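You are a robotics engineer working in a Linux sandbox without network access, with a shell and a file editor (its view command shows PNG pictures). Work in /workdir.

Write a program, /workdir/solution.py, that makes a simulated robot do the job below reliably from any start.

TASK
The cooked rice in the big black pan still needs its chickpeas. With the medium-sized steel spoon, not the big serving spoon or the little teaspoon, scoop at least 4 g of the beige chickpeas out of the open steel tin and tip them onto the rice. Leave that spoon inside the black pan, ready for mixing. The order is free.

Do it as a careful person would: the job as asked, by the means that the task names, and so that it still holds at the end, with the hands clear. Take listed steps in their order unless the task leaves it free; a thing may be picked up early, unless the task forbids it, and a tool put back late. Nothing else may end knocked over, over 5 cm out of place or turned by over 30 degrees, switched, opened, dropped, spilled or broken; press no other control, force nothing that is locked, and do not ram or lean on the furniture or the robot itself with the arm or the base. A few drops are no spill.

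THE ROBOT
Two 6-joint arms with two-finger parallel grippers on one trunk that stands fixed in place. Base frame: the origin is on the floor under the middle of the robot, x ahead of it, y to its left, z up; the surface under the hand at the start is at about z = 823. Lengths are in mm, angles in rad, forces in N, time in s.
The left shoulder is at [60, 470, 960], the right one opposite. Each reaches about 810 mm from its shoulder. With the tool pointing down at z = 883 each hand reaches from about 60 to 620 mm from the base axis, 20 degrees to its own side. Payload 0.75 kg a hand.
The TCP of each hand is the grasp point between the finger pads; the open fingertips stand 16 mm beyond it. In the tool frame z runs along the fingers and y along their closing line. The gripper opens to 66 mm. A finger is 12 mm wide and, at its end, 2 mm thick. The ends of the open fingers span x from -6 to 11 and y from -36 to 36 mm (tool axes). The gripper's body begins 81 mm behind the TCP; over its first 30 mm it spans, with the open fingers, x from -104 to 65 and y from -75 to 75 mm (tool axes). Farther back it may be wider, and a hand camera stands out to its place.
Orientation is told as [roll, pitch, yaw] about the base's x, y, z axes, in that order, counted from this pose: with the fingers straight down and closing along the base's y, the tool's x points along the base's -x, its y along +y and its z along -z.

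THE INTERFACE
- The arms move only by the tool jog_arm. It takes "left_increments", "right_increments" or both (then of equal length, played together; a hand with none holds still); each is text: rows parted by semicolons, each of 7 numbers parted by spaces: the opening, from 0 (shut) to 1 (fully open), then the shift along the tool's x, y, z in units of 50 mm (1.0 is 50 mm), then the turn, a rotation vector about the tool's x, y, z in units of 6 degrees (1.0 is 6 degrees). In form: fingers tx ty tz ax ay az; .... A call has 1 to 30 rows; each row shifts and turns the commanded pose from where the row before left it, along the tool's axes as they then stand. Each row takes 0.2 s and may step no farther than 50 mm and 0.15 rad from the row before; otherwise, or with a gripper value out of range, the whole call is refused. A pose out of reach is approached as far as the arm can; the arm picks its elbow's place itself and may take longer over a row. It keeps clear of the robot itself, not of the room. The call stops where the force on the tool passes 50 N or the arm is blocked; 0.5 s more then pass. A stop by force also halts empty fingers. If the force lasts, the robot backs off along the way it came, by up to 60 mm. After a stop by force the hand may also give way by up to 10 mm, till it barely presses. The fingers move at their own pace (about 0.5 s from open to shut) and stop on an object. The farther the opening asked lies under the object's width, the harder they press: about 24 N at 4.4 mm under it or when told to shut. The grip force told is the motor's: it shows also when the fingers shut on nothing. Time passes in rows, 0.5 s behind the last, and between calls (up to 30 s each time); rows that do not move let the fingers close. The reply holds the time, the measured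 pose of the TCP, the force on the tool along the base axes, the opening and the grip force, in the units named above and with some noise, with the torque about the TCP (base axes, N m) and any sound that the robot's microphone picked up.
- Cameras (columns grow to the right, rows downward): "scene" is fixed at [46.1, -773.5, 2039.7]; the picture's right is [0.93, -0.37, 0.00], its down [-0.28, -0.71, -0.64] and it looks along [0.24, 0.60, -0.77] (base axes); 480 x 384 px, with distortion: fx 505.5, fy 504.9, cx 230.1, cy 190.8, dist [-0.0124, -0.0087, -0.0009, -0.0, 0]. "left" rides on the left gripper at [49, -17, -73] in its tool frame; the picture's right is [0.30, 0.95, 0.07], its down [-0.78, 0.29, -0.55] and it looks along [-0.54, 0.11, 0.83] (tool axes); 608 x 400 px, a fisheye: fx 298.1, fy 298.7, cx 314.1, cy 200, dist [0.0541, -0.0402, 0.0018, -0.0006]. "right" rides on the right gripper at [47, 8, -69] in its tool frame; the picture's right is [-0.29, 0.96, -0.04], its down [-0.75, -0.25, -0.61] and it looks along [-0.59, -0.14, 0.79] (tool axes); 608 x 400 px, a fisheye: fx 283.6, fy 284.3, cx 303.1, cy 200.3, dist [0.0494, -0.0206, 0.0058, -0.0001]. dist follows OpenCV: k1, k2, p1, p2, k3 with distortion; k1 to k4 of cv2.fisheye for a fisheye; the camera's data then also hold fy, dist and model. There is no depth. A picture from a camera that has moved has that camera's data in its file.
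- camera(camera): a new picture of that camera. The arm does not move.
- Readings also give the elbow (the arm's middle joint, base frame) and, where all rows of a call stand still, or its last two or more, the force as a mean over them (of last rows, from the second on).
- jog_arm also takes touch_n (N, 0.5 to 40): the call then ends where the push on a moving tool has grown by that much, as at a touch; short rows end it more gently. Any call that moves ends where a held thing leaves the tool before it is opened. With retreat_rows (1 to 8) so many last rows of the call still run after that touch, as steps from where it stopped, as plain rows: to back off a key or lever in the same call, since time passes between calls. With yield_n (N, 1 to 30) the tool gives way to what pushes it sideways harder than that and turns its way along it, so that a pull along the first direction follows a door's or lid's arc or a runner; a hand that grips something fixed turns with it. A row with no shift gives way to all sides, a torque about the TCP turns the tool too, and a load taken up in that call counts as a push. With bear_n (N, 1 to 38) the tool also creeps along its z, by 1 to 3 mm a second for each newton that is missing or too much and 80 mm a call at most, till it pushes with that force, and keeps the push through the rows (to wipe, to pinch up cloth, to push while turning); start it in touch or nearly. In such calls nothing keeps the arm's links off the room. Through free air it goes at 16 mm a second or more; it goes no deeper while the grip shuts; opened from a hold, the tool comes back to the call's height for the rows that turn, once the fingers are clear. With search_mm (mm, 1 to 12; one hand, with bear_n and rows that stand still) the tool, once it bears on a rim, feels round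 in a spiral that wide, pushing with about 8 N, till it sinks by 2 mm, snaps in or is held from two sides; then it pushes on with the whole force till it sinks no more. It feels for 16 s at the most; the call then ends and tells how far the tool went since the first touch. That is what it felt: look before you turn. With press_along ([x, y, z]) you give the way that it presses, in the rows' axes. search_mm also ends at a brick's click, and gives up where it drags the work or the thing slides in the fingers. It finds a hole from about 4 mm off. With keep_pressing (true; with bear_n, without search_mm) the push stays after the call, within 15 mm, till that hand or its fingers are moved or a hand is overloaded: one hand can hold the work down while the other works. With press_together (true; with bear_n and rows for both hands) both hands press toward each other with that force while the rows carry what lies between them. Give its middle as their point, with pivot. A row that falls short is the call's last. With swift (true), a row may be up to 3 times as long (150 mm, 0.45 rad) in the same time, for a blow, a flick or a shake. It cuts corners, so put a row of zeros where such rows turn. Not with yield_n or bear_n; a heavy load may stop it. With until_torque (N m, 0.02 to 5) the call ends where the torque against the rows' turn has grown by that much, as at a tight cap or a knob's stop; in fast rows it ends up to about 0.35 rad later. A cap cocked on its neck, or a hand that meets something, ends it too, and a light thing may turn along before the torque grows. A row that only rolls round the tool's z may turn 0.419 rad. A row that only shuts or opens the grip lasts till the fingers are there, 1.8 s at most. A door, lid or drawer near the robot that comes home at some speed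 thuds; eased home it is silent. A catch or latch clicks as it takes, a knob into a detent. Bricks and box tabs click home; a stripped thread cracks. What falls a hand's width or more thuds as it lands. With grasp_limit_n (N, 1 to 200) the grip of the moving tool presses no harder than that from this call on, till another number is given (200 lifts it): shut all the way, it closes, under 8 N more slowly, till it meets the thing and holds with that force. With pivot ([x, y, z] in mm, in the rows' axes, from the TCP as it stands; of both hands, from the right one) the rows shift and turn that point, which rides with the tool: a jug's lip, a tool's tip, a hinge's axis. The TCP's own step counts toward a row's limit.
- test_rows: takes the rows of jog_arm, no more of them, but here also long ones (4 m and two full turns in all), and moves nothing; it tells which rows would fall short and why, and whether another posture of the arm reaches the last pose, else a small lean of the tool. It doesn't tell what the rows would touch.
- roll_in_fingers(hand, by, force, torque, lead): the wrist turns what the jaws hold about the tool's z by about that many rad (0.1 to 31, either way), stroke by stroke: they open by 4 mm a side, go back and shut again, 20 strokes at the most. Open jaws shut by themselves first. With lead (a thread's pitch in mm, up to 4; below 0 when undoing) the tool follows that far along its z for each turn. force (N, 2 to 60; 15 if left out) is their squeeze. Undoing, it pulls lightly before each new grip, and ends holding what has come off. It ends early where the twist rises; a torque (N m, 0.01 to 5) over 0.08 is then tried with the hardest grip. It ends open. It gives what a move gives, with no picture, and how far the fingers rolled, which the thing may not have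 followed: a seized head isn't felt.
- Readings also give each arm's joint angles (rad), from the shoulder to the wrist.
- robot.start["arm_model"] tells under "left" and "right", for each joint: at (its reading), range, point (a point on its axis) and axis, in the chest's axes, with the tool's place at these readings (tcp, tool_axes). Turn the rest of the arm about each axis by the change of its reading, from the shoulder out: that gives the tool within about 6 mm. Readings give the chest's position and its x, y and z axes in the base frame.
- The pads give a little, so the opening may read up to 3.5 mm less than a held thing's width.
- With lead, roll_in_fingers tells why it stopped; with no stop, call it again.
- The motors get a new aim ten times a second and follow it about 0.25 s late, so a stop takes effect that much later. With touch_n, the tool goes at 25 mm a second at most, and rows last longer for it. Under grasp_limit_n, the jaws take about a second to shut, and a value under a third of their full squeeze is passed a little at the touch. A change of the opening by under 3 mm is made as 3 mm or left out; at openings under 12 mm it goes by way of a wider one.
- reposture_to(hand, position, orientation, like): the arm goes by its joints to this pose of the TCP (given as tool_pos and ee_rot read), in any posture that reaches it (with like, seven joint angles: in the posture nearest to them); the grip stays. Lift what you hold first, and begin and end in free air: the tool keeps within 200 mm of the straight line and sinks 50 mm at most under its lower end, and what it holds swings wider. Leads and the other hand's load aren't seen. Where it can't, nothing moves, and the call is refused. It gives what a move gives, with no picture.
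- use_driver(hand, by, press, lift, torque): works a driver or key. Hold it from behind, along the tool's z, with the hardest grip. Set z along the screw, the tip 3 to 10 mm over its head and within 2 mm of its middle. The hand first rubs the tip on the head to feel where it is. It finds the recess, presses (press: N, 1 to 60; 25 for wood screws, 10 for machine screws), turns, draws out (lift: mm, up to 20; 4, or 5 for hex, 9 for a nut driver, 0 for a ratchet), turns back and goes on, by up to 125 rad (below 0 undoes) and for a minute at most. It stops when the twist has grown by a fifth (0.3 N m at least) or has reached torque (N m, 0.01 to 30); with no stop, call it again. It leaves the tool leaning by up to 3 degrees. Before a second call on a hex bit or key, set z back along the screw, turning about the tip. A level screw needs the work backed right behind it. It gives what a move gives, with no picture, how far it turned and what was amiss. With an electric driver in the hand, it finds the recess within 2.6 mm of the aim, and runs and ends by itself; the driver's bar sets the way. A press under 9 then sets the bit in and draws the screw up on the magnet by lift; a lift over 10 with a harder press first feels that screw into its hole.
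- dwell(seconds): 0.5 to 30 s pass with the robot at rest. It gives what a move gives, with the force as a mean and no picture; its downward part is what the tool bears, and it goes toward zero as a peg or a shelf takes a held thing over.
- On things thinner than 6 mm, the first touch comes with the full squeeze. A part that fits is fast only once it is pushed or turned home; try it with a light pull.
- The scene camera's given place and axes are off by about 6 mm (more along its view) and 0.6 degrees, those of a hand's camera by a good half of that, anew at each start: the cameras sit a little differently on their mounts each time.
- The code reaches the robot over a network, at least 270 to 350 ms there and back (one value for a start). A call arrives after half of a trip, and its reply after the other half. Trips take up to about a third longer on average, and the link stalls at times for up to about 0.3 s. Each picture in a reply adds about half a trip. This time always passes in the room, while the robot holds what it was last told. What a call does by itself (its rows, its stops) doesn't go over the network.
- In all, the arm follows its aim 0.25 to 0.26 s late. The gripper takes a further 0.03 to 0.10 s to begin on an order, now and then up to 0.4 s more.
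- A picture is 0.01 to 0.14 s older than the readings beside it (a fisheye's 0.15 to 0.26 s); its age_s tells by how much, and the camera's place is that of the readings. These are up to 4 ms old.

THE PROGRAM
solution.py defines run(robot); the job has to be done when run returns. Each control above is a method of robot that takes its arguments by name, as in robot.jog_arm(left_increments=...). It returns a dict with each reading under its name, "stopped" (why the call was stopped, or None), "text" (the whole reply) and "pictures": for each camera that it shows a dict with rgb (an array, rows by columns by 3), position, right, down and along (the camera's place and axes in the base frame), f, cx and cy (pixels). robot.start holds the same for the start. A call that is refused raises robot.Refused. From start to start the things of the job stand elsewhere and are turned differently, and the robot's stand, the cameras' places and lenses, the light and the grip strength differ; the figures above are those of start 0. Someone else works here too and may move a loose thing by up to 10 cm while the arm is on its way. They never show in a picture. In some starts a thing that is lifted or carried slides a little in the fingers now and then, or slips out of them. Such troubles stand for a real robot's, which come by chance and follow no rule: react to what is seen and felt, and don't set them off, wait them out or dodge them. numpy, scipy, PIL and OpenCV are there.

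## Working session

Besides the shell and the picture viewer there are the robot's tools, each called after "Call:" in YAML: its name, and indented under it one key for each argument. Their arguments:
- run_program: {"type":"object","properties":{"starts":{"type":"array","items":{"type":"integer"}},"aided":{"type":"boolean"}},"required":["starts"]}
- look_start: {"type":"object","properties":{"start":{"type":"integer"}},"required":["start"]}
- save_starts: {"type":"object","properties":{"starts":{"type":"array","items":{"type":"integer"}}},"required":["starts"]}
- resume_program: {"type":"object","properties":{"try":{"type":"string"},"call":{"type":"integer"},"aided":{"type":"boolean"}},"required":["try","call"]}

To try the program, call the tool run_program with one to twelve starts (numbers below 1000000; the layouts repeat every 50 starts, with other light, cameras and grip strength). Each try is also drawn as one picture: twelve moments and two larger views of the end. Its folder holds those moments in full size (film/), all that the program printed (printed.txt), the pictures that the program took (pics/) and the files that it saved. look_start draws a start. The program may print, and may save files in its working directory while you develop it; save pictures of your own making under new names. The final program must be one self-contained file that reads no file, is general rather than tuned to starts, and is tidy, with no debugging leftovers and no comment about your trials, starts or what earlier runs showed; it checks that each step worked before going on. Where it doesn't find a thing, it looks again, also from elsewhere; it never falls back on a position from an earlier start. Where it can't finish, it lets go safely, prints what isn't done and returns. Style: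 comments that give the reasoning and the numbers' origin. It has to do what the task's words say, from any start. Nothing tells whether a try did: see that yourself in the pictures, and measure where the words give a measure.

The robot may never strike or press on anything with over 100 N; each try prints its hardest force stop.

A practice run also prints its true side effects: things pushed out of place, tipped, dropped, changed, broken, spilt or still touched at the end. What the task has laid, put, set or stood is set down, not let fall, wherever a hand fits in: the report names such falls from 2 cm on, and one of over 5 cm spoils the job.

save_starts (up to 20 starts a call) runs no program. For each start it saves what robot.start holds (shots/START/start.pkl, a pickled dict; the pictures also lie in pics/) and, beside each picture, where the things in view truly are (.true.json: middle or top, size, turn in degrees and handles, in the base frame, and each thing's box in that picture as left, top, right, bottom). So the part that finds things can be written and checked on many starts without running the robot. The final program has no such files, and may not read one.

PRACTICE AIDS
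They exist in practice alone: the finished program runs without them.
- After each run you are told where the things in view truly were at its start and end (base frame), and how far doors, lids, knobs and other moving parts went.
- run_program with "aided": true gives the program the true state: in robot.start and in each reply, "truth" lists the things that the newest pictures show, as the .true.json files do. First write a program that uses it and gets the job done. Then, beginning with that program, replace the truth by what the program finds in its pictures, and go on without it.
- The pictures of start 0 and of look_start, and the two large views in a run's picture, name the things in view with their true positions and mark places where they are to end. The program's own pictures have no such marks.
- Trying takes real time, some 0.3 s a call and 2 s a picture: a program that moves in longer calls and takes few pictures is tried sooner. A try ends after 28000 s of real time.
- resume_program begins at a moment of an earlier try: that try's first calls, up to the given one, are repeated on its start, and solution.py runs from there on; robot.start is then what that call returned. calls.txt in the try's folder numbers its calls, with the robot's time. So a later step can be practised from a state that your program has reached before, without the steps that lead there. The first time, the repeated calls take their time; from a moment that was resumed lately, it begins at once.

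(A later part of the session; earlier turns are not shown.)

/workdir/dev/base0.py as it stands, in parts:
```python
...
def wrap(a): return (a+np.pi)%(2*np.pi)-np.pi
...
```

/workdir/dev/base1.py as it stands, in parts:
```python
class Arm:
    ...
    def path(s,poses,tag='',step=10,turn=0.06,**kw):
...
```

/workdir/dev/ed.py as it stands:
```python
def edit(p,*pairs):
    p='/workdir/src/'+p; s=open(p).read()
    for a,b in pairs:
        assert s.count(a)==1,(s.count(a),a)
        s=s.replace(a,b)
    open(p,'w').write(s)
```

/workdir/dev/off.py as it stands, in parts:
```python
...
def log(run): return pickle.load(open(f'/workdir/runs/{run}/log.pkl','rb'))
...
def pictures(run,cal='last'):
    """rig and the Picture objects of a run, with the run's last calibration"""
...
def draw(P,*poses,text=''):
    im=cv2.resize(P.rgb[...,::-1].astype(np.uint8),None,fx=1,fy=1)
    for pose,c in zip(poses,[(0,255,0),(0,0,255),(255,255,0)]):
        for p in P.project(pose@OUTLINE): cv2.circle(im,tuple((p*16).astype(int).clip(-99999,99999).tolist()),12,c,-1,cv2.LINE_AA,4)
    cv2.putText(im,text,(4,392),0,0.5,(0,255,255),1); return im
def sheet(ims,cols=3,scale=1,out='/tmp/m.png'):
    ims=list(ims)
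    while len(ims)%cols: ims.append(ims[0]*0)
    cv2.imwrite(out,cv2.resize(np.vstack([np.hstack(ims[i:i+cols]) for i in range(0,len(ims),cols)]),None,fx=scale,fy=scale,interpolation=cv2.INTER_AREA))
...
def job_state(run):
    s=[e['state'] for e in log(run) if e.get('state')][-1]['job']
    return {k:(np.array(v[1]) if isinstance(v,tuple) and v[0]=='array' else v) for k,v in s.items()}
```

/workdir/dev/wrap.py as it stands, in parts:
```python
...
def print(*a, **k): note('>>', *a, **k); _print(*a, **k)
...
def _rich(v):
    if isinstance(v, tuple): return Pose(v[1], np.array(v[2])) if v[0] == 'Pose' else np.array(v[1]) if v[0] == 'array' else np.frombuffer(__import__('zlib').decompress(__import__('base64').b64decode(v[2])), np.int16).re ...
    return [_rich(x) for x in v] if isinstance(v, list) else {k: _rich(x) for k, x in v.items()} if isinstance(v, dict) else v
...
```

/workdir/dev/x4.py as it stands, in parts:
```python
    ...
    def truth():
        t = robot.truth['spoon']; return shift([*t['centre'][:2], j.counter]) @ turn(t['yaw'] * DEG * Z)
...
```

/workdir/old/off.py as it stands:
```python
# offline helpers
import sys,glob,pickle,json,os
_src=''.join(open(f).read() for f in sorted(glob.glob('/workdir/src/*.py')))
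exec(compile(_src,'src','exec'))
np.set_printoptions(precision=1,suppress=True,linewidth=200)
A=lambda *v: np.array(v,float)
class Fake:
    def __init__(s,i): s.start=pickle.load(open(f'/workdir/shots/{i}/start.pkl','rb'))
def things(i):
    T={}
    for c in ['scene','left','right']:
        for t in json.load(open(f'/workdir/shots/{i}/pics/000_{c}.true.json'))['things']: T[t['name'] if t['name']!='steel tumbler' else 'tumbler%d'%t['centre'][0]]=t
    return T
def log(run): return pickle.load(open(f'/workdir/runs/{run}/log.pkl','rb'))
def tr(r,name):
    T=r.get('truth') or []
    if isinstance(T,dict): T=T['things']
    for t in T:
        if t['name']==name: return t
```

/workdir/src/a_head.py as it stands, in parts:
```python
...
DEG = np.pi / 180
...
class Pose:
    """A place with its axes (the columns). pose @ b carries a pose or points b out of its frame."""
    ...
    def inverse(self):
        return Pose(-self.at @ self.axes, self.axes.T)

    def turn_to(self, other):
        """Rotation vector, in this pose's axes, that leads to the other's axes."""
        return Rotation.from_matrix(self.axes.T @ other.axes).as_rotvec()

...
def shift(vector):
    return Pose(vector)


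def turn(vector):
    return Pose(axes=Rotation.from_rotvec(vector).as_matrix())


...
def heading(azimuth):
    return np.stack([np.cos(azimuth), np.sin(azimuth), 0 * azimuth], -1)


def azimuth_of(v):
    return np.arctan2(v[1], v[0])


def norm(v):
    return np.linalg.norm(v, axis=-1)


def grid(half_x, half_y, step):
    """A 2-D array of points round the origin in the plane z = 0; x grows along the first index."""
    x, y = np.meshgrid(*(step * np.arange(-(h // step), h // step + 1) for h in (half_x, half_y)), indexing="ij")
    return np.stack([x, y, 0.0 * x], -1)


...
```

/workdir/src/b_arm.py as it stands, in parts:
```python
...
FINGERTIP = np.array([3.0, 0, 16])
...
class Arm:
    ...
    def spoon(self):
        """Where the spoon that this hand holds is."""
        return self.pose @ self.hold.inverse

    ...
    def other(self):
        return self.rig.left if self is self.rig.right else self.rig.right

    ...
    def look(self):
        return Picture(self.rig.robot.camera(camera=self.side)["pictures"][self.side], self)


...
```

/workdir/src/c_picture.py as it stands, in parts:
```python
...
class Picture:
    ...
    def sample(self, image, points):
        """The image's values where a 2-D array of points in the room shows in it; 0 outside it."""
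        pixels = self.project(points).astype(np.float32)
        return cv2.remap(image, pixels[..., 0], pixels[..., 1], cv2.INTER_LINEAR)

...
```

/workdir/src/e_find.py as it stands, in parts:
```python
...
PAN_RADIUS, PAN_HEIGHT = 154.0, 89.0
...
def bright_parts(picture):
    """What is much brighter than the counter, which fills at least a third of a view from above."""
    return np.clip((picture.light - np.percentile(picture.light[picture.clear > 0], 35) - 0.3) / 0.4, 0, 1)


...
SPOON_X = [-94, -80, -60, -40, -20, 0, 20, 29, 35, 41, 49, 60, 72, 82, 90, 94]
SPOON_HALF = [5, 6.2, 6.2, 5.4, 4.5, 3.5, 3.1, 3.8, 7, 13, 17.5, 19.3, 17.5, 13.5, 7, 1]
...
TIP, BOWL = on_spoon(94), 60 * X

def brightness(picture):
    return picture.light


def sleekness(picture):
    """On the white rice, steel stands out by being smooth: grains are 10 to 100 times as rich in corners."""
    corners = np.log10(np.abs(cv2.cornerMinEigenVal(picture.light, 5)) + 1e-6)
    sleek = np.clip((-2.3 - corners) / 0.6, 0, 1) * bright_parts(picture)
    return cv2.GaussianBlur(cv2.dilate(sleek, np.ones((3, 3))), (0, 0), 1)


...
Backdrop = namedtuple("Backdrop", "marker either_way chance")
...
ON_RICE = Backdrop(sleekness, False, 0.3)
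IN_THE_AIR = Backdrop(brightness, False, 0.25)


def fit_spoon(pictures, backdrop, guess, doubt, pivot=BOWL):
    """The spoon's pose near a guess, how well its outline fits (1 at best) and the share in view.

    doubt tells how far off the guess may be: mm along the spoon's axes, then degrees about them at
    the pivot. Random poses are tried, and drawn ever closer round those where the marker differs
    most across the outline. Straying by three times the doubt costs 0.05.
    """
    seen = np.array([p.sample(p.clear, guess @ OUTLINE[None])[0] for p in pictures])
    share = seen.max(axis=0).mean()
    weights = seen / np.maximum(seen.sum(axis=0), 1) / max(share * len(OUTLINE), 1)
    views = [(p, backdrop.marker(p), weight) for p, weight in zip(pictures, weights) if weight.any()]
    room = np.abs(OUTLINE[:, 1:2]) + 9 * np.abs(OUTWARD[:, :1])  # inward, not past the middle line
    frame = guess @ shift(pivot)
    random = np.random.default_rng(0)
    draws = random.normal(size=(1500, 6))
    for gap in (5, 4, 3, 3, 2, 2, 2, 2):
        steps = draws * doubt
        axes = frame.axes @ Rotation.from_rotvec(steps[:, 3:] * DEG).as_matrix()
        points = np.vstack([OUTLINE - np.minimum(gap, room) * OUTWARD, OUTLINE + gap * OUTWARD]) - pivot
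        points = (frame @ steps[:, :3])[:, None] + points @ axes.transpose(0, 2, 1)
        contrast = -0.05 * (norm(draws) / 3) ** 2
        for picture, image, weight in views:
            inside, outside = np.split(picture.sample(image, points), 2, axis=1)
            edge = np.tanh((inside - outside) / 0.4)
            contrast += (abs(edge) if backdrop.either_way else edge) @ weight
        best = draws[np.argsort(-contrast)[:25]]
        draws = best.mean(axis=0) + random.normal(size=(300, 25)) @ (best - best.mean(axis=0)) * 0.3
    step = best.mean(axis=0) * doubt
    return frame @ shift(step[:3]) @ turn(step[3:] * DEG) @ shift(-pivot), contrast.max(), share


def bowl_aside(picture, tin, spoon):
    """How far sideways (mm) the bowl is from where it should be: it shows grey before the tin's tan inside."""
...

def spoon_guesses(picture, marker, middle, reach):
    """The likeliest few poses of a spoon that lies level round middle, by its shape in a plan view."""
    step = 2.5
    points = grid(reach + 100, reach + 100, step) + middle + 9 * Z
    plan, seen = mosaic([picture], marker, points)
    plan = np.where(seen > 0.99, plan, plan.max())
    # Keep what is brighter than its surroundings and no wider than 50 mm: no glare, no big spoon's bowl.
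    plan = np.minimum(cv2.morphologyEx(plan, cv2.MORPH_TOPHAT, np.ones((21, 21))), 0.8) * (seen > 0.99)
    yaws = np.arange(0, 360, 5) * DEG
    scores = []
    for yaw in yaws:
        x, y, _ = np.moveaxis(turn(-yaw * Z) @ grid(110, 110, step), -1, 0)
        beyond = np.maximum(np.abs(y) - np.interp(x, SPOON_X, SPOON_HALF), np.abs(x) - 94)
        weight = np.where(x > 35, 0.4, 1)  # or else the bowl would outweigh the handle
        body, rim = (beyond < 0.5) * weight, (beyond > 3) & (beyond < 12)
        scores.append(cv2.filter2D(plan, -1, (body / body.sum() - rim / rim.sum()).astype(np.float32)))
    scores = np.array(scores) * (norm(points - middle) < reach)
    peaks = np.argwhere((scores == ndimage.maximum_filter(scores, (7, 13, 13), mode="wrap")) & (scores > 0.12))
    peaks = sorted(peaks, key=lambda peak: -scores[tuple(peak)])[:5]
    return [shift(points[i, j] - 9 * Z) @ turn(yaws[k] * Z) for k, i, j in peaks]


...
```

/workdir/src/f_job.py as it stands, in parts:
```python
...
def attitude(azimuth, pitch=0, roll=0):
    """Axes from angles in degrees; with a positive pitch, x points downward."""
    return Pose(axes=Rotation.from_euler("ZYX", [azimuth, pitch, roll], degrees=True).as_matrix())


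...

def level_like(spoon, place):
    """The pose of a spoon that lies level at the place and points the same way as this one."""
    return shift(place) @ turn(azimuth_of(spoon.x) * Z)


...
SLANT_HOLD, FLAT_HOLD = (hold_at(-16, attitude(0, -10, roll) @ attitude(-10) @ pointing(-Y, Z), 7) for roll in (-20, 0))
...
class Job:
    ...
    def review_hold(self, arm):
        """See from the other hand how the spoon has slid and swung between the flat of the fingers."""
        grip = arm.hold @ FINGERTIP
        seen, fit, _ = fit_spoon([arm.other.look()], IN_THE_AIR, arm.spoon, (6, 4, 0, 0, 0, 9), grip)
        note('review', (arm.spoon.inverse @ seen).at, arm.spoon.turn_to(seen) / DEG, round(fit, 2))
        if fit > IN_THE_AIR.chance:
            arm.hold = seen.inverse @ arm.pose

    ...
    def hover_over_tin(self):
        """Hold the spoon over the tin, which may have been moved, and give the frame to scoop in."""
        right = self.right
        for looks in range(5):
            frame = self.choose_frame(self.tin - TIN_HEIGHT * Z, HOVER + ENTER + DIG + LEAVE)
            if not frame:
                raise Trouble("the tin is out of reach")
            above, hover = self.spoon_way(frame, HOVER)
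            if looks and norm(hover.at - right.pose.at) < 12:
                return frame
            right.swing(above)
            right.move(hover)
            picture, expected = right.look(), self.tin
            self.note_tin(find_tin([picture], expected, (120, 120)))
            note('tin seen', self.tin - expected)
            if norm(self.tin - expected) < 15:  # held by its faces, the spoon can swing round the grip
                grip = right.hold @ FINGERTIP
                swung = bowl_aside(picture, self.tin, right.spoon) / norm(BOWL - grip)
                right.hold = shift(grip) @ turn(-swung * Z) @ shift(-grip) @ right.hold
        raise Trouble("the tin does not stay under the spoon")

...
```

View /tmp/m.png

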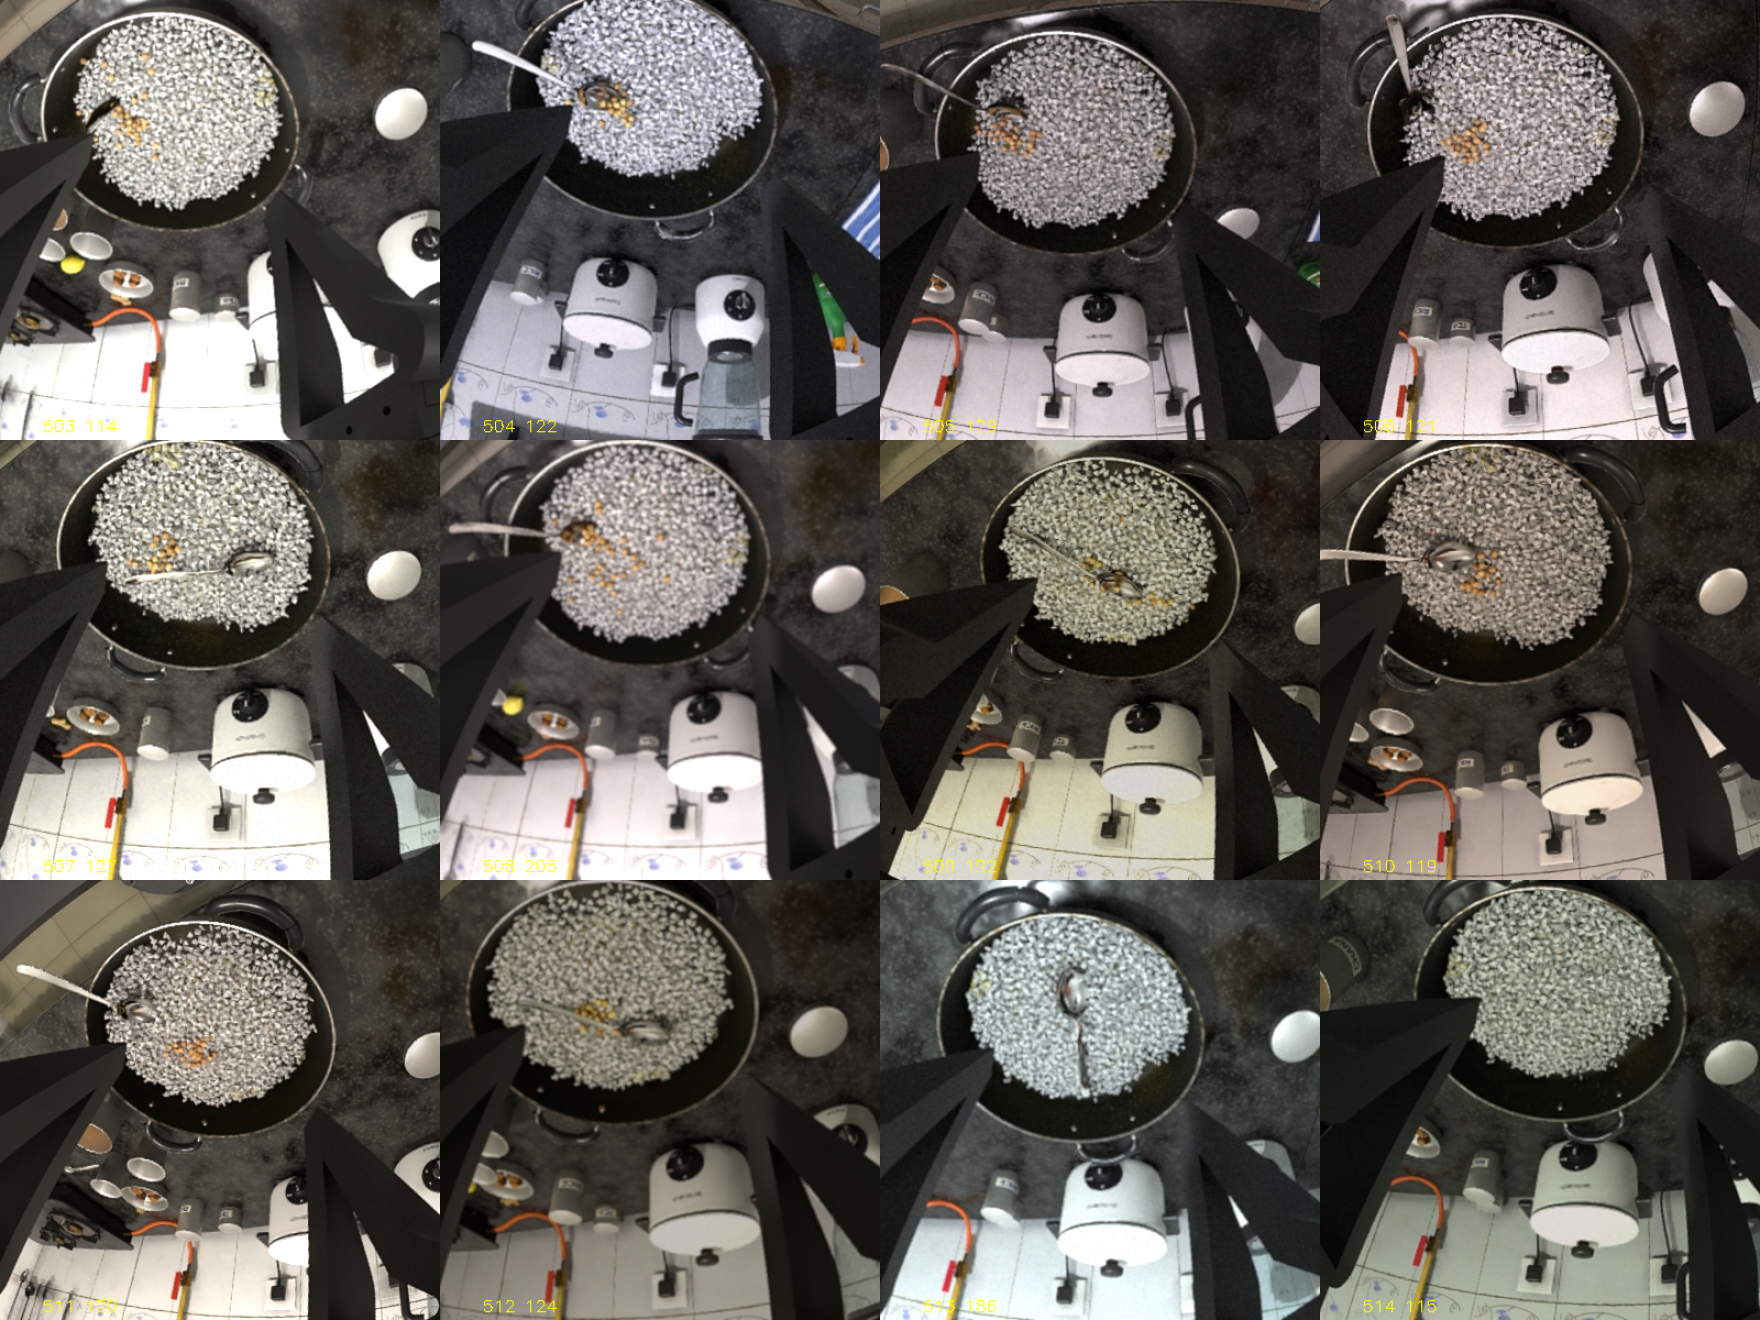

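```bash
cd /workdir && cat > dev/rev3.py <<'P'
exec(open('/workdir/dev/off.py').read())
exec(open('/workdir/dev/wrap.py').read().split("def _rich(v):")[1].split("def _parts")[0].join(["def _rich(v):",""]))
runs=[d.split('/')[-1] for p in sys.argv[1:] for d in sorted(glob.glob(f'/workdir/runs/{p}*')) if os.path.exists(d+'/log.pkl')]
D=[]
for run in runs:
    rig,Ps=pictures(run); L=log(run)
    for P in Ps:
        if 'review_hold' not in P.tag: continue
        st=[e['state'] for e in L if e.get('state') and e['n']<P.n][-1]
        arm=P.arm.other; rig.reading=P.e['reading']
        arm.hold=FLAT_HOLD if arm.side=='left' else _rich(st['right']['hold'])
        sh=_rich(st['job']['dev_shift']); t=P.truth['spoon']
        c,h=[arm.spoon.inverse@(np.array(v)+sh) for v in (t['centre'],t['handles'][0])]
        grip=arm.hold@FINGERTIP
        seen,fit,share=fit_spoon([P],IN_THE_AIR,arm.spoon,(6,4,0,0,0,9),grip)
        D.append((run,P.n,arm.side,azimuth_of(c-h)/DEG,c[0],arm.spoon.turn_to(seen)[2]/DEG,(arm.spoon.inverse@seen).at[0],fit,share,draw(P,arm.spoon,seen,text=f'{run} {fit:.2f}')))
print(len(D))
D.sort(key=lambda d:-abs(d[3]-d[5]))
for d in D[:9]: print(*d[:3],'true %.0f %.0f seen %.0f %.0f fit %.2f share %.2f'%d[3:9])
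for s in ('left','right'): print(s,np.percentile([d[7] for d in D if d[2]==s],[0,5,25,50,75]).round(2).tolist())
sheet([d[-1] for d in D[:4]],2,1)
P
python dev/rev3.py 047 048 052 053
```

```text
66
053_start513 109 left true 2 2 seen 11 7 fit 0.38 share 1.00
048_start74 95 right true 1 -0 seen -4 -0 fit 0.60 share 1.00
048_start75 91 right true -13 5 seen -9 -5 fit 0.39 share 1.00
048_start80 93 right true -4 5 seen -8 1 fit 0.50 share 1.00
047_start65 100 right true -2 6 seen -5 5 fit 0.65 share 1.00
048_start59 95 right true -1 2 seen -5 0 fit 0.55 share 1.00
048_start57 95 right true 1 1 seen -2 -0 fit 0.62 share 1.00
047_start52 132 right true -0 -1 seen -4 -4 fit 0.65 share 1.00
052_start426 73 left true 4 -2 seen 1 1 fit 0.79 share 0.72
left [0.38, 0.69, 0.77, 0.82, 0.86]
right [0.39, 0.52, 0.59, 0.65, 0.68]
```

View /tmp/m.png

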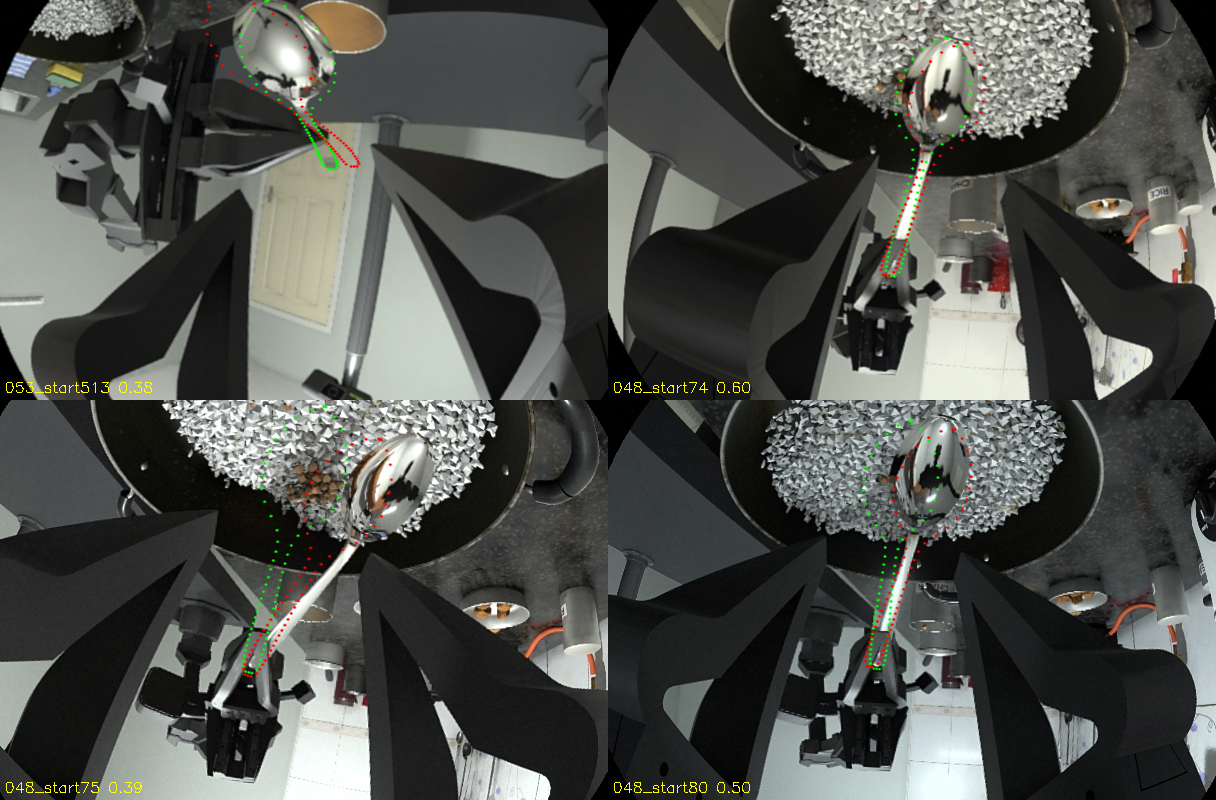

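```bash
cd /workdir && python - <<'P'
exec(open('/workdir/dev/ed.py').read())
edit('f_job.py',
('''def level_like(spoon, place):
''','''def swung(hold, angle):
    """The pose of a spoon, in its former frame, that has swung between the flat of the fingertips."""
    return shift(hold @ FINGERTIP) @ turn(angle * Z) @ shift(-(hold @ FINGERTIP))


def level_like(spoon, place):
'''),
('''        grip = arm.hold @ FINGERTIP
        seen, fit, _ = fit_spoon([arm.other.look()], IN_THE_AIR, arm.spoon, (6, 4, 0, 0, 0, 9), grip)
''','''        picture, grip = arm.other.look(), arm.hold @ FINGERTIP
        fits = [fit_spoon([picture], IN_THE_AIR, arm.spoon @ swung(arm.hold, angle * DEG), (6, 4, 0, 0, 0, 6), grip)
                for angle in (0, -16, 16)]
        seen, fit, _ = max(fits, key=lambda fit: fit[1])
'''),
('''                grip = right.hold @ FINGERTIP
                swung = bowl_aside(picture, self.tin, right.spoon) / norm(BOWL - grip)
                right.hold = shift(grip) @ turn(-swung * Z) @ shift(-grip) @ right.hold
''','''                angle = bowl_aside(picture, self.tin, right.spoon) / norm(BOWL - right.hold @ FINGERTIP)
                right.hold = swung(right.hold, angle).inverse @ right.hold
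'''))
edit('e_find.py',("IN_THE_AIR = Backdrop(brightness, False, 0.25)","IN_THE_AIR = Backdrop(brightness, False, 0.45)"))
s=open('dev/rev3.py').read()
s=s.replace("seen,fit,share=fit_spoon([P],IN_THE_AIR,arm.spoon,(6,4,0,0,0,9),grip)","seen,fit,share=max([fit_spoon([P],IN_THE_AIR,arm.spoon@swung(arm.hold,a*DEG),(6,4,0,0,0,6),grip) for a in (0,-16,16)],key=lambda f:f[1])")
s=s.replace("sheet([d[-1] for d in D[:4]],2,1)","D2=sorted(D,key=lambda d:d[7]); print([(d[0],round(float(d[7]),2)) for d in D2[:6]]); sheet([d[-1] for d in D[:3]+D2[1:4]],3,0.75)")
open('dev/rev3.py','w').write(s)
P
python dev/rev3.py 046 047 048 052 053
```

```text
80
053_start513 109 left true 2 2 seen 11 7 fit 0.39 share 1.00
048_start74 95 right true 1 -0 seen -4 -0 fit 0.60 share 1.00
048_start80 93 right true -4 5 seen -9 2 fit 0.51 share 1.00
047_start52 132 right true -0 -1 seen -5 -2 fit 0.67 share 1.00
047_start70 96 right true -1 1 seen -4 -1 fit 0.67 share 1.00
048_start57 95 right true 1 1 seen -2 -0 fit 0.62 share 1.00
052_start426 73 left true 4 -2 seen 1 2 fit 0.78 share 0.72
048_start59 95 right true -1 2 seen -5 0 fit 0.55 share 1.00
047_start50 96 right true -1 -1 seen -4 -3 fit 0.76 share 0.91
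left [0.39, 0.7, 0.78, 0.82, 0.85]
right [0.51, 0.55, 0.6, 0.65, 0.69]
[('053_start513', 0.39), ('048_start80', 0.51), ('053_start503', 0.54), ('048_start64', 0.54), ('048_start59', 0.55), ('052_start422', 0.57)]
```

View /tmp/m.png

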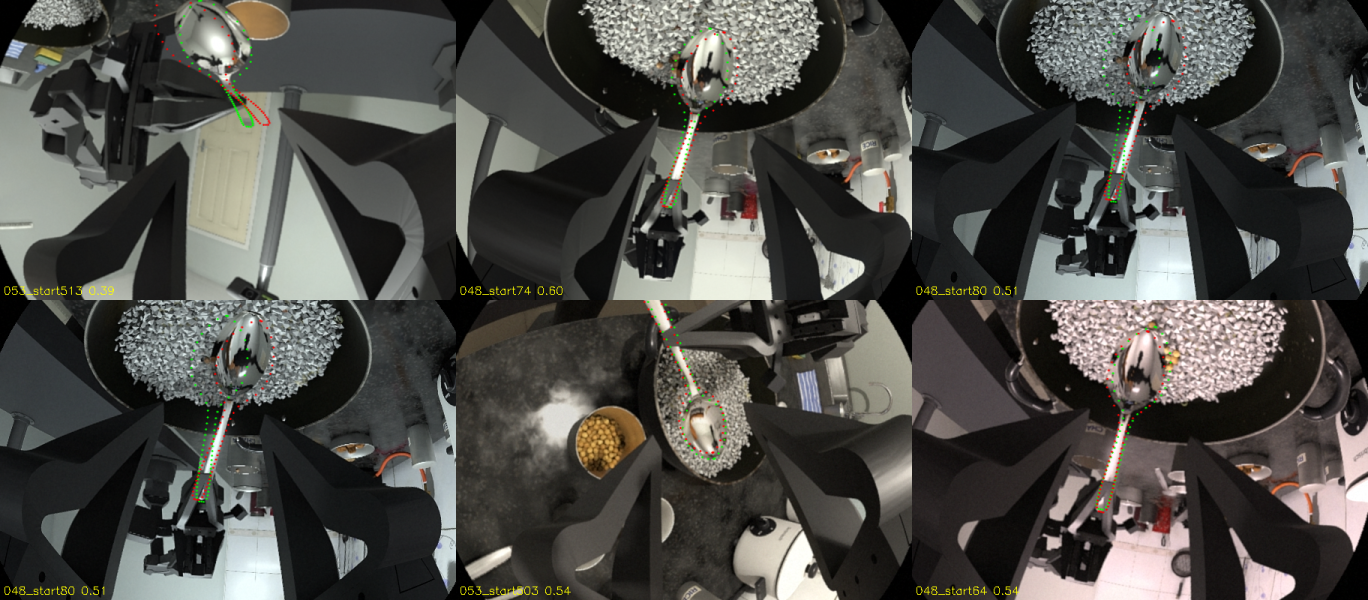

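```bash
cd /workdir && python - <<'P'
exec(open('/workdir/dev/ed.py').read())
edit('e_find.py',
('''    """On the white rice, steel stands out by being smooth: grains are 10 to 100 times as rich in corners."""
    corners = np.log10(np.abs(cv2.cornerMinEigenVal(picture.light, 5)) + 1e-6)
    sleek = np.clip((-2.3 - corners) / 0.6, 0, 1) * bright_parts(picture)
''','''    """In the pan, steel stands out by being smooth: rice is 10 to 100 times as rich in corners.

    The black wall is smooth too, so what is dark counts only in narrow strips amid the rice.
    """
    corners = np.log10(np.abs(cv2.cornerMinEigenVal(picture.light, 5)) + 1e-6)
    sleek = np.clip((-2.3 - corners) / 0.6, 0, 1)
    sleek = np.maximum(sleek * bright_parts(picture), cv2.morphologyEx(sleek, cv2.MORPH_TOPHAT, np.ones((21, 21))))
'''))
P
cat > dev/lean3.py <<'P'
exec(open('/workdir/dev/off.py').read())
ims=[]
for n in (504,505,506,509,512,513):
    rig,Ps=pictures(f'053_start{n}')
    P=[p for p in Ps if p.arm.side=='left'][-1]
    c=np.log10(np.abs(cv2.cornerMinEigenVal(P.gray/np.percentile(P.gray[60:160,250:370],60), 5)) + 1e-6)
    g=lambda m: cv2.cvtColor((np.clip(m,0,1)*255).astype(np.uint8),cv2.COLOR_GRAY2BGR)
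    ims+=[i[:230,90:470] for i in (draw(P),g(sleekness(P)),g((-1.8-c)/2))]
sheet(ims,6,0.8)
P
python dev/lean3.py
```

```text
(no output)
```

View /tmp/m.png

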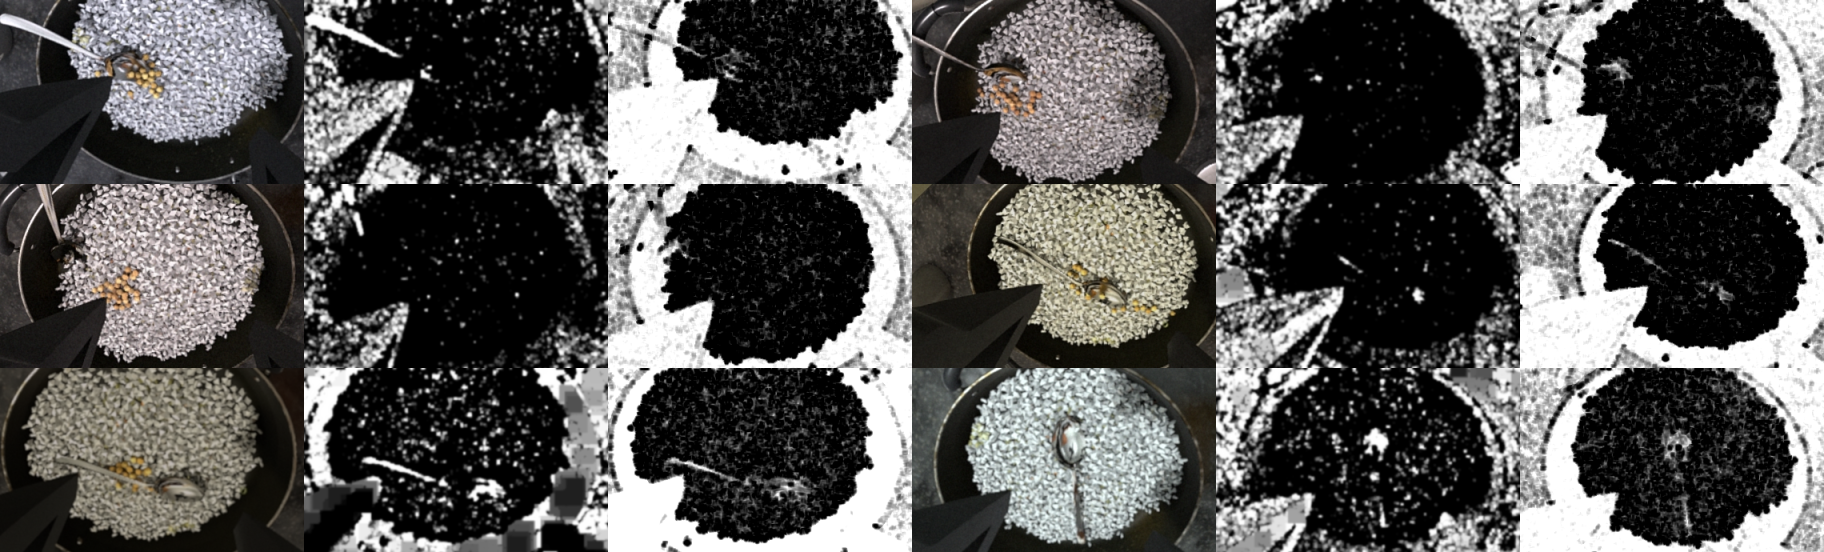

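```bash
cd /workdir && cp -r src old/src_v2 && python - <<'P'
import re
p='/workdir/src/e_find.py'; s=open(p).read()
a=s.index("def brightness(picture):"); b=s.index("def fit_spoon(")
s=s[:a]+'''def brighter(inside, outside):
    return np.tanh((inside - outside) / 0.4)


def unlike(inside, outside):
    """Steel is dark where it mirrors the pan or the hand, so darker counts as well as brighter."""
    return abs(brighter(inside, outside))


def even_along(inside, outside):
    """Grains of rice are unlike each other every way; the spoon is so only across its outline."""
    return unlike(inside, outside) - unlike(inside, np.roll(inside, 1, axis=1))


# How the spoon shows: a measure on the light just inside and outside its outline, and the fit that
# other things stay under. A handle is two thirds of the outline, so on the counter the big and the
# little spoon can fit by that much. In the air, a straight edge behind it can pass for one of its sides.
Backdrop = namedtuple("Backdrop", "edge chance")
ON_COUNTER = Backdrop(unlike, 0.71)
ON_RICE = Backdrop(even_along, 0.3)
IN_THE_AIR = Backdrop(brighter, 0.45)


'''+s[b:]
s=s.replace("    views = [(p, backdrop.marker(p), weight) for p, weight in zip(pictures, weights) if weight.any()]\n","    views = [(picture, weight) for picture, weight in zip(pictures, weights) if weight.any()]\n")
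s=s.replace('''        for picture, image, weight in views:
            inside, outside = np.split(picture.sample(image, points), 2, axis=1)
            edge = np.tanh((inside - outside) / 0.4)
            contrast += (abs(edge) if backdrop.either_way else edge) @ weight
''','''        for picture, weight in views:
            contrast += backdrop.edge(*np.split(picture.sample(picture.light, points), 2, axis=1)) @ weight
''').replace("where the marker differs","where the light differs")
a=s.index("def spoon_guesses(")
s=s[:a]+'''def bright_strips(plan, yaws):
    """What is brighter than its surroundings and no wider than 50 mm: no glare, no big spoon's bowl."""
    return [np.minimum(cv2.morphologyEx(plan, cv2.MORPH_TOPHAT, np.ones((21, 21))), 0.8)] * len(yaws)


def lengthwise_edges(plan, yaws):
    """For each yaw, 1 on the edges that run that way and -1 on those that cross it; in rice they cancel."""
    slope = cv2.Scharr(plan, -1, 0, 1) + 1j * cv2.Scharr(plan, -1, 1, 0)
    return [-((slope * np.exp(-1j * yaw)) ** 2).real / (abs(slope) ** 2 + 2) for yaw in yaws]


def spoon_guesses(picture, marker, middle, reach):
    """The likeliest few poses of a spoon that lies level round middle, by its shape in a plan view."""
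    step = 2.5
    points = grid(reach + 100, reach + 100, step) + middle + 9 * Z
    plan, seen = picture.sample(picture.light, points), picture.sample(picture.clear, points) > 0.99
    yaws = np.arange(0, 360, 5) * DEG
    scores = []
    for yaw, marked in zip(yaws, marker(np.where(seen, plan, plan.max()), yaws)):
        x, y, _ = np.moveaxis(turn(-yaw * Z) @ grid(110, 110, step), -1, 0)
        beyond = np.maximum(np.abs(y) - np.interp(x, SPOON_X, SPOON_HALF), np.abs(x) - 94)
        weight = np.where(x > 35, 0.4, 1)  # or else the bowl would outweigh the handle
        body, rim = (beyond < 0.5) * weight, (beyond > 3) & (beyond < 12)
        scores.append(cv2.filter2D(marked * ndimage.binary_erosion(seen), -1, body / body.sum() - rim / rim.sum()))
    scores = np.array(scores) * (norm(points - middle) < reach)
    peaks = np.argwhere((scores == ndimage.maximum_filter(scores, (7, 13, 13), mode="wrap")) & (scores > 0.12))
    peaks = sorted(peaks, key=lambda peak: -scores[tuple(peak)])[:5]
    return [shift(points[i, j] - 9 * Z) @ turn(yaws[k] * Z) for k, i, j in peaks]


def best_of(fits, backdrop):
    pose, contrast, share = max(fits, key=lambda fit: fit[1] * fit[2], default=(None, 0, 0))
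    note('spot', pose and (pose.at, Rotation.from_matrix(pose.axes).as_euler('ZYX', True)), round(contrast, 2), share, sorted(round(float(f[1] * f[2]), 2) for f in fits if norm(f[0].at - pose.at) > 15 or f[0].x @ pose.x < 0.9)[-2:])
    return pose if contrast * share > backdrop.chance else None


def find_spoon_on_counter(pictures, middle):
    """The pose of the medium spoon within 300 mm of middle, or None. It may rest rolled to one side."""
    return best_of([fit_spoon(pictures, ON_COUNTER, guess, (6, 4, 0, 8, 2, 3)) for picture in pictures
                    for guess in spoon_guesses(picture, bright_strips, middle, 300)], ON_COUNTER)


def propped(level, picture, pan):
    """The pose of a spoon that shows where this level one does, but has its handle up on the pan's rim."""
    sight = level @ np.linspace(BOWL, -250 * X, 150) - picture.pose.at
    line = picture.pose.at + sight * (pan - picture.pose.at)[2] / sight[:, 2:]
    along = level @ BOWL - line[np.argmax(norm(line - pan) > PAN_RADIUS)]
    pitch = np.arcsin(-along[2] / norm(along))
    return shift(level @ BOWL) @ turn(azimuth_of(along) * Z) @ turn(pitch * Y) @ shift(-BOWL)


def find_spoon_in_pan(pictures, pan, rice):
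    """The pose of a spoon with its bowl on the rice, or None. The rice holds it at any roll."""
    return best_of([fit_spoon(pictures, ON_RICE, guess, (8, 4, 4, 20, 4, 3), BOWL + 10 * Z) for picture in pictures
                    for level in spoon_guesses(picture, lengthwise_edges, rice, 190) if norm(level @ BOWL - rice) < 135
                    for guess in (level, propped(level, picture, pan))], ON_RICE)


'''
open(p,'w').write(s)
P
tail -c 300 old/src_v2/e_find.py | cat -A | tail -4; head -3 src/f_job.py
cat > dev/lean4.py <<'P'
exec(open('/workdir/dev/off.py').read())
from multiprocessing import Pool
cv2.setNumThreads(1)
N=[]
def note(*a): N.append(a)
if len(sys.argv)>1: exec(open(sys.argv[1]).read())
def one(case):
    run,kind=case; rig,Ps=pictures(run); S=job_state(run)
    left=[p for p in Ps if p.arm.side=='left']; down=[p for p in Ps if p.tool.z[2]<-0.8 and 'look_round' in p.tag]
    if kind=='drop': use=down[-9:]+left[-1:]
    if kind=='none': use=[p for p in down if p.n<56]
    if kind=='round': use=down[-9:]
    if kind=='end': use=left[-1:]
    if kind=='none1': use=[p for p in left if 'look_round' in p.tag][7:8]
    find_spoon_in_pan(use,S['pan'],S['rice']); _,pose,fit,share,others=N[-1]
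    t=use[-1].truth['spoon']; o=f'{run} {kind} fit {fit:.2f} share {share:.2f} others {others}'
    if pose and 'none' not in kind:
        sp=shift(pose[0])@attitude(*pose[1]); c,h=[sp.inverse@(np.array(v)+S['dev_shift']) for v in (t['centre'],t['handles'][0])]
        o+=f" c{c} h{h} ang{pose[1].round()} tilt {t['tilt']}"
    else: sp=shift(pose[0])@attitude(*pose[1]) if pose else Pose()
    P=use[-1] if kind in('drop','end','none1') else [p for p in use if p.arm.side=='left'][-3]
    return o,draw(P,sp)[:230,90:470]
cases=[(f'053_start{n}','drop') for n in range(503,515)]+[('047_start133','round')]+[(f'053_start{n}',k) for n in (503,504,505,509) for k in ('none','none1')]+[(f'048_start{n}','end') for n in (57,58,59)]
R=Pool(os.cpu_count()).map(one,cases,1)
for o,_ in R: print(o)
sheet([r[1] for r in R[:16]],4,1)
P
nproc; time python dev/lean4.py
```

```text
))$
    note('spot', pose and (pose.at, Rotation.from_matrix(pose.axes).as_euler('ZYX', True)), round(contrast, 2), share, sorted(round(float(f[1] * f[2]), 2) for f in fits if norm(f[0].at - pose.at) > 15 or f[0].x @ pose.x < 0.9)[-2:])$
    return pose if contrast * share > backdrop.chance else None$


# ------------------------------------------------------------------ the job
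2
053_start503 drop fit 0.17 share 1.00 others [0.09, 0.11] c[ 2.7  2.8 12. ] h[-23.7  -0.2   9. ] ang[89. 42. 13.] tilt 94
053_start504 drop fit 0.27 share 1.00 others [0.11, 0.21] c[-2.2  3.5 10. ] h[-28.1   1.9   7. ] ang[ 42.  28. -19.] tilt 23
053_start505 drop fit 0.18 share 1.00 others [0.05, 0.07] c[0.4 1.5 8.3] h[-26.4   0.1   7.3] ang[31. 40. 19.] tilt 47
053_start506 drop fit 0.08 share 1.00 others [0.07, 0.08] c[ 35.9 116.8 -21. ] h[ 24.1 140.4 -14.7] ang[56. 40. 15.] tilt 41
053_start507 drop fit 0.34 share 1.00 others [0.08, 0.17] c[0.8 1.1 7. ] h[-25.9   1.5   7.6] ang[80.  5. 11.] tilt 12
053_start508 drop fit 0.15 share 1.00 others [0.05, 0.13] c[-18.3   0.1  -1.5] h[-44.4   1.    2.8] ang[36. 31. -0.] tilt 42
053_start509 drop fit 0.31 share 1.00 others [0.08, 0.11] c[1.7 0.6 7.7] h[-25.2   0.5   7.8] ang[45. -0. 18.] tilt 17
053_start510 drop fit 0.40 share 1.00 others [0.16, 0.17] c[ 0.5 -0.1  8.3] h[-25.9  -0.5   8.3] ang[49. 20.  3.] tilt 20
053_start511 drop fit 0.28 share 1.00 others [0.13, 0.13] c[-7.7 -1.7  4.6] h[-33.9  -0.5   5.5] ang[26. 28.  2.] tilt 31
053_start512 drop fit 0.31 share 1.00 others [0.1, 0.12] c[-2.5  0.7  7.6] h[-29.7   0.7   6.3] ang[54. -2.  8.] tilt 9
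053_start513 drop fit 0.21 share 1.00 others [-0.04, -0.03] c[2.6 0.2 5.4] h[-23.7  -0.4   6. ] ang[170.   1.   2.] tilt 18
053_start514 drop fit 0.07 share 1.00 others [-0.03, 0.06] c[ 214.3 -340.2  128.2] h[ 214.8 -346.9  153.1] ang[-76.   2.  12.] tilt 64
047_start133 round fit 0.16 share 1.00 others [0.1, 0.11] c[-3.6  1.2  8.5] h[-29.3  -3.4   6. ] ang[140.  -7.   8.] tilt 38
053_start503 none fit 0.05 share 1.00 others [-0.01, -0.0]
053_start503 none1 fit 0.00 share 0.00 others []
053_start504 none fit 0.10 share 1.00 others [0.05, 0.1]
053_start504 none1 fit 0.00 share 0.00 others []
053_start505 none fit 0.09 share 1.00 others [0.08, 0.08]
053_start505 none1 fit 0.00 share 0.00 others []
053_start509 none fit 0.05 share 1.00 others [-0.01, 0.0]
053_start509 none1 fit 0.00 share 0.00 others []
048_start57 end fit 0.00 share 0.00 others []
048_start58 end fit 0.28 share 1.00 others [0.27] c[ 16.  123.1   0.3] h[24.5 98.3  3.2] ang[-92.  59. -28.] tilt 4
048_start59 end fit 0.00 share 0.00 others []
real	1m25.022s
user	2m36.194s
sys	0m9.595s
```

```bash
cd /workdir && cat > dev/var1.py <<'P'
def even_along(inside, outside):
    return np.tanh(abs(inside-outside)/0.15) - np.tanh(abs(inside-np.roll(inside, 1, axis=1))/0.15)
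def lengthwise_edges(plan, yaws):
    slope = np.dstack(np.gradient(plan))
    usual = cv2.GaussianBlur(norm(slope), (0, 0), 2) + 1e-3
    return [np.exp(-4 * (abs(slope @ heading(yaw)[:2]) + 0.01) / usual) for yaw in yaws]
P
sed -i 's/if kind==.drop.: use=down\[-9:\]+left\[-1:\]/if kind=="drop": use=[p for p in down[-9:]+left[-2:] if norm(p.pose.at-S["rice"])<420]/; s/if kind==.none.: use=\[p for p in down if p.n<56\]/if kind=="none": use=[p for p in down if p.n<56 and norm(p.pose.at-S["rice"])<420]/; s/if kind==.round.: use=down\[-9:\]/if kind=="round": use=[p for p in down[-9:] if norm(p.pose.at-S["rice"])<420]/; s/{run} {kind} fit/{run} {kind} {len(use)} fit/' dev/lean4.py; time python dev/lean4.py dev/var1.py
```

```text
multiprocessing.pool.RemoteTraceback: 
"""
Traceback (most recent call last):
  File "/workdir/dev/lean4.py", line 21, in one
    P=use[-1] if kind in('drop','end','none1') else [p for p in use if p.arm.side=='left'][-3]
                                                    ~~~~~~~~~~~~~~~~~~~~~~~~~~~~~~~~~~~~~~^^^^
IndexError: list index out of range
"""

The above exception was the direct cause of the following exception:

Traceback (most recent call last):
  File "/workdir/dev/lean4.py", line 24, in <module>
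    R=Pool(os.cpu_count()).map(one,cases,1)
IndexError: list index out of range

real	1m1.255s
user	1m53.128s
sys	0m5.872s
```

```bash
cd /workdir && sed -i 's/^    P=use\[-1\] if kind.*/    P=use[-1]/' dev/lean4.py; python dev/lean4.py dev/var1.py 2>&1 | tail -26 | sed 's/_start/ /; s/ share 1.00//'
```

```text
053 503 drop 5 fit 0.19 others [0.06, 0.09] c[ 34.5 -20.9  -8.5] h[ 15.8 -24.6 -27.2] ang[ 54.  76. -38.] tilt 94
053 504 drop 4 fit 0.47 others [0.46, 0.47] c[-2.   2.4  7.3] h[-28.    1.4   5.6] ang[45. 26. -9.] tilt 23
053 505 drop 3 fit 0.20 others [0.16, 0.17] c[10.4  4.9 12.4] h[-13.5  -5.6   5.7] ang[ 7. 58.  7.] tilt 47
053 506 drop 4 fit 0.25 share 0.96 others [0.08, 0.17] c[147.  -38.5  37. ] h[128.6 -44.9  55.8] ang[-62.   1.  14.] tilt 41
053 507 drop 5 fit 0.40 others [0.16, 0.16] c[4.  0.7 7.5] h[-22.6   2.    8.6] ang[81.  3. 15.] tilt 12
053 508 drop 5 fit 0.46 others [0.35, 0.36] c[3.6 1.2 8.5] h[-22.7   0.1   6. ] ang[30. 46. -0.] tilt 42
053 509 drop 4 fit 0.07 others [0.02, 0.04] c[143.1  11.1   4.7] h[132.7  35.4  -0.3] ang[112.  -1.  12.] tilt 17
053 510 drop 6 fit 0.48 others [0.33, 0.35] c[-0.5  0.6  8.5] h[-26.8  -0.8   7.3] ang[47. 23.  3.] tilt 20
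053 511 drop 5 fit 0.15 others [0.05, 0.06] c[ 79.6  -9.4 165.2] h[ 66.5 -27.6 178.8] ang[-59.  67.  31.] tilt 31
053 512 drop 6 fit 0.06 others [0.01, 0.03] c[165.3 -35.3   8.6] h[157.9 -11.   -1.2] ang[128.  -5.  19.] tilt 9
053 513 drop 4 fit 0.11 others [0.03, 0.04] c[ 87.9 -69.4  12. ] h[ 67.3 -85.4  15.3] ang[133.   0.   9.] tilt 18
053 514 drop 4 fit 0.12 others [0.05, 0.06] c[-31.4 270.1  83.1] h[-27.6 279.5 106.8] ang[124.  -2.  -5.] tilt 64
047 133 round 2 fit 0.33 share 0.88 others [0.19, 0.25] c[130.  135.3 -22.8] h[152.7 146.1 -30.4] ang[-58.   1.  10.] tilt 38
053 503 none 6 fit 0.10 others [0.03, 0.05]
053 503 none1 1 fit 0.29 share 0.93 others [0.04, 0.27]
053 504 none 2 fit 0.09 others [0.04, 0.06]
053 504 none1 1 fit 0.09 share 0.87 others [0.07, 0.08]
053 505 none 1 fit 0.16 share 0.88 others [0.02, 0.09]
053 505 none1 1 fit 0.16 share 0.88 others [0.02, 0.09]
053 509 none 4 fit 0.20 share 0.92 others [0.06, 0.08]
053 509 none1 1 fit 0.24 share 0.92 others [0.01, 0.21]
048 57 end 1 fit 0.11 share 0.88 others [0.07, 0.09] c[126.5 -49.4  70.9] h[114.1 -26.9  64.7] ang[118.  43. -10.] tilt 3
048 58 end 1 fit 0.21 share 0.58 others [0.1, 0.12] c[122.4  40.8 110.4] h[109.3  39.6  87.5] ang[ 17.  58. -20.] tilt 4
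048 59 end 1 fit 0.11 share 0.92 others [0.07, 0.08] c[151.6  83.5  21.1] h[161.6 107.3  24.2] ang[175.  -1. -10.] tilt 5
```

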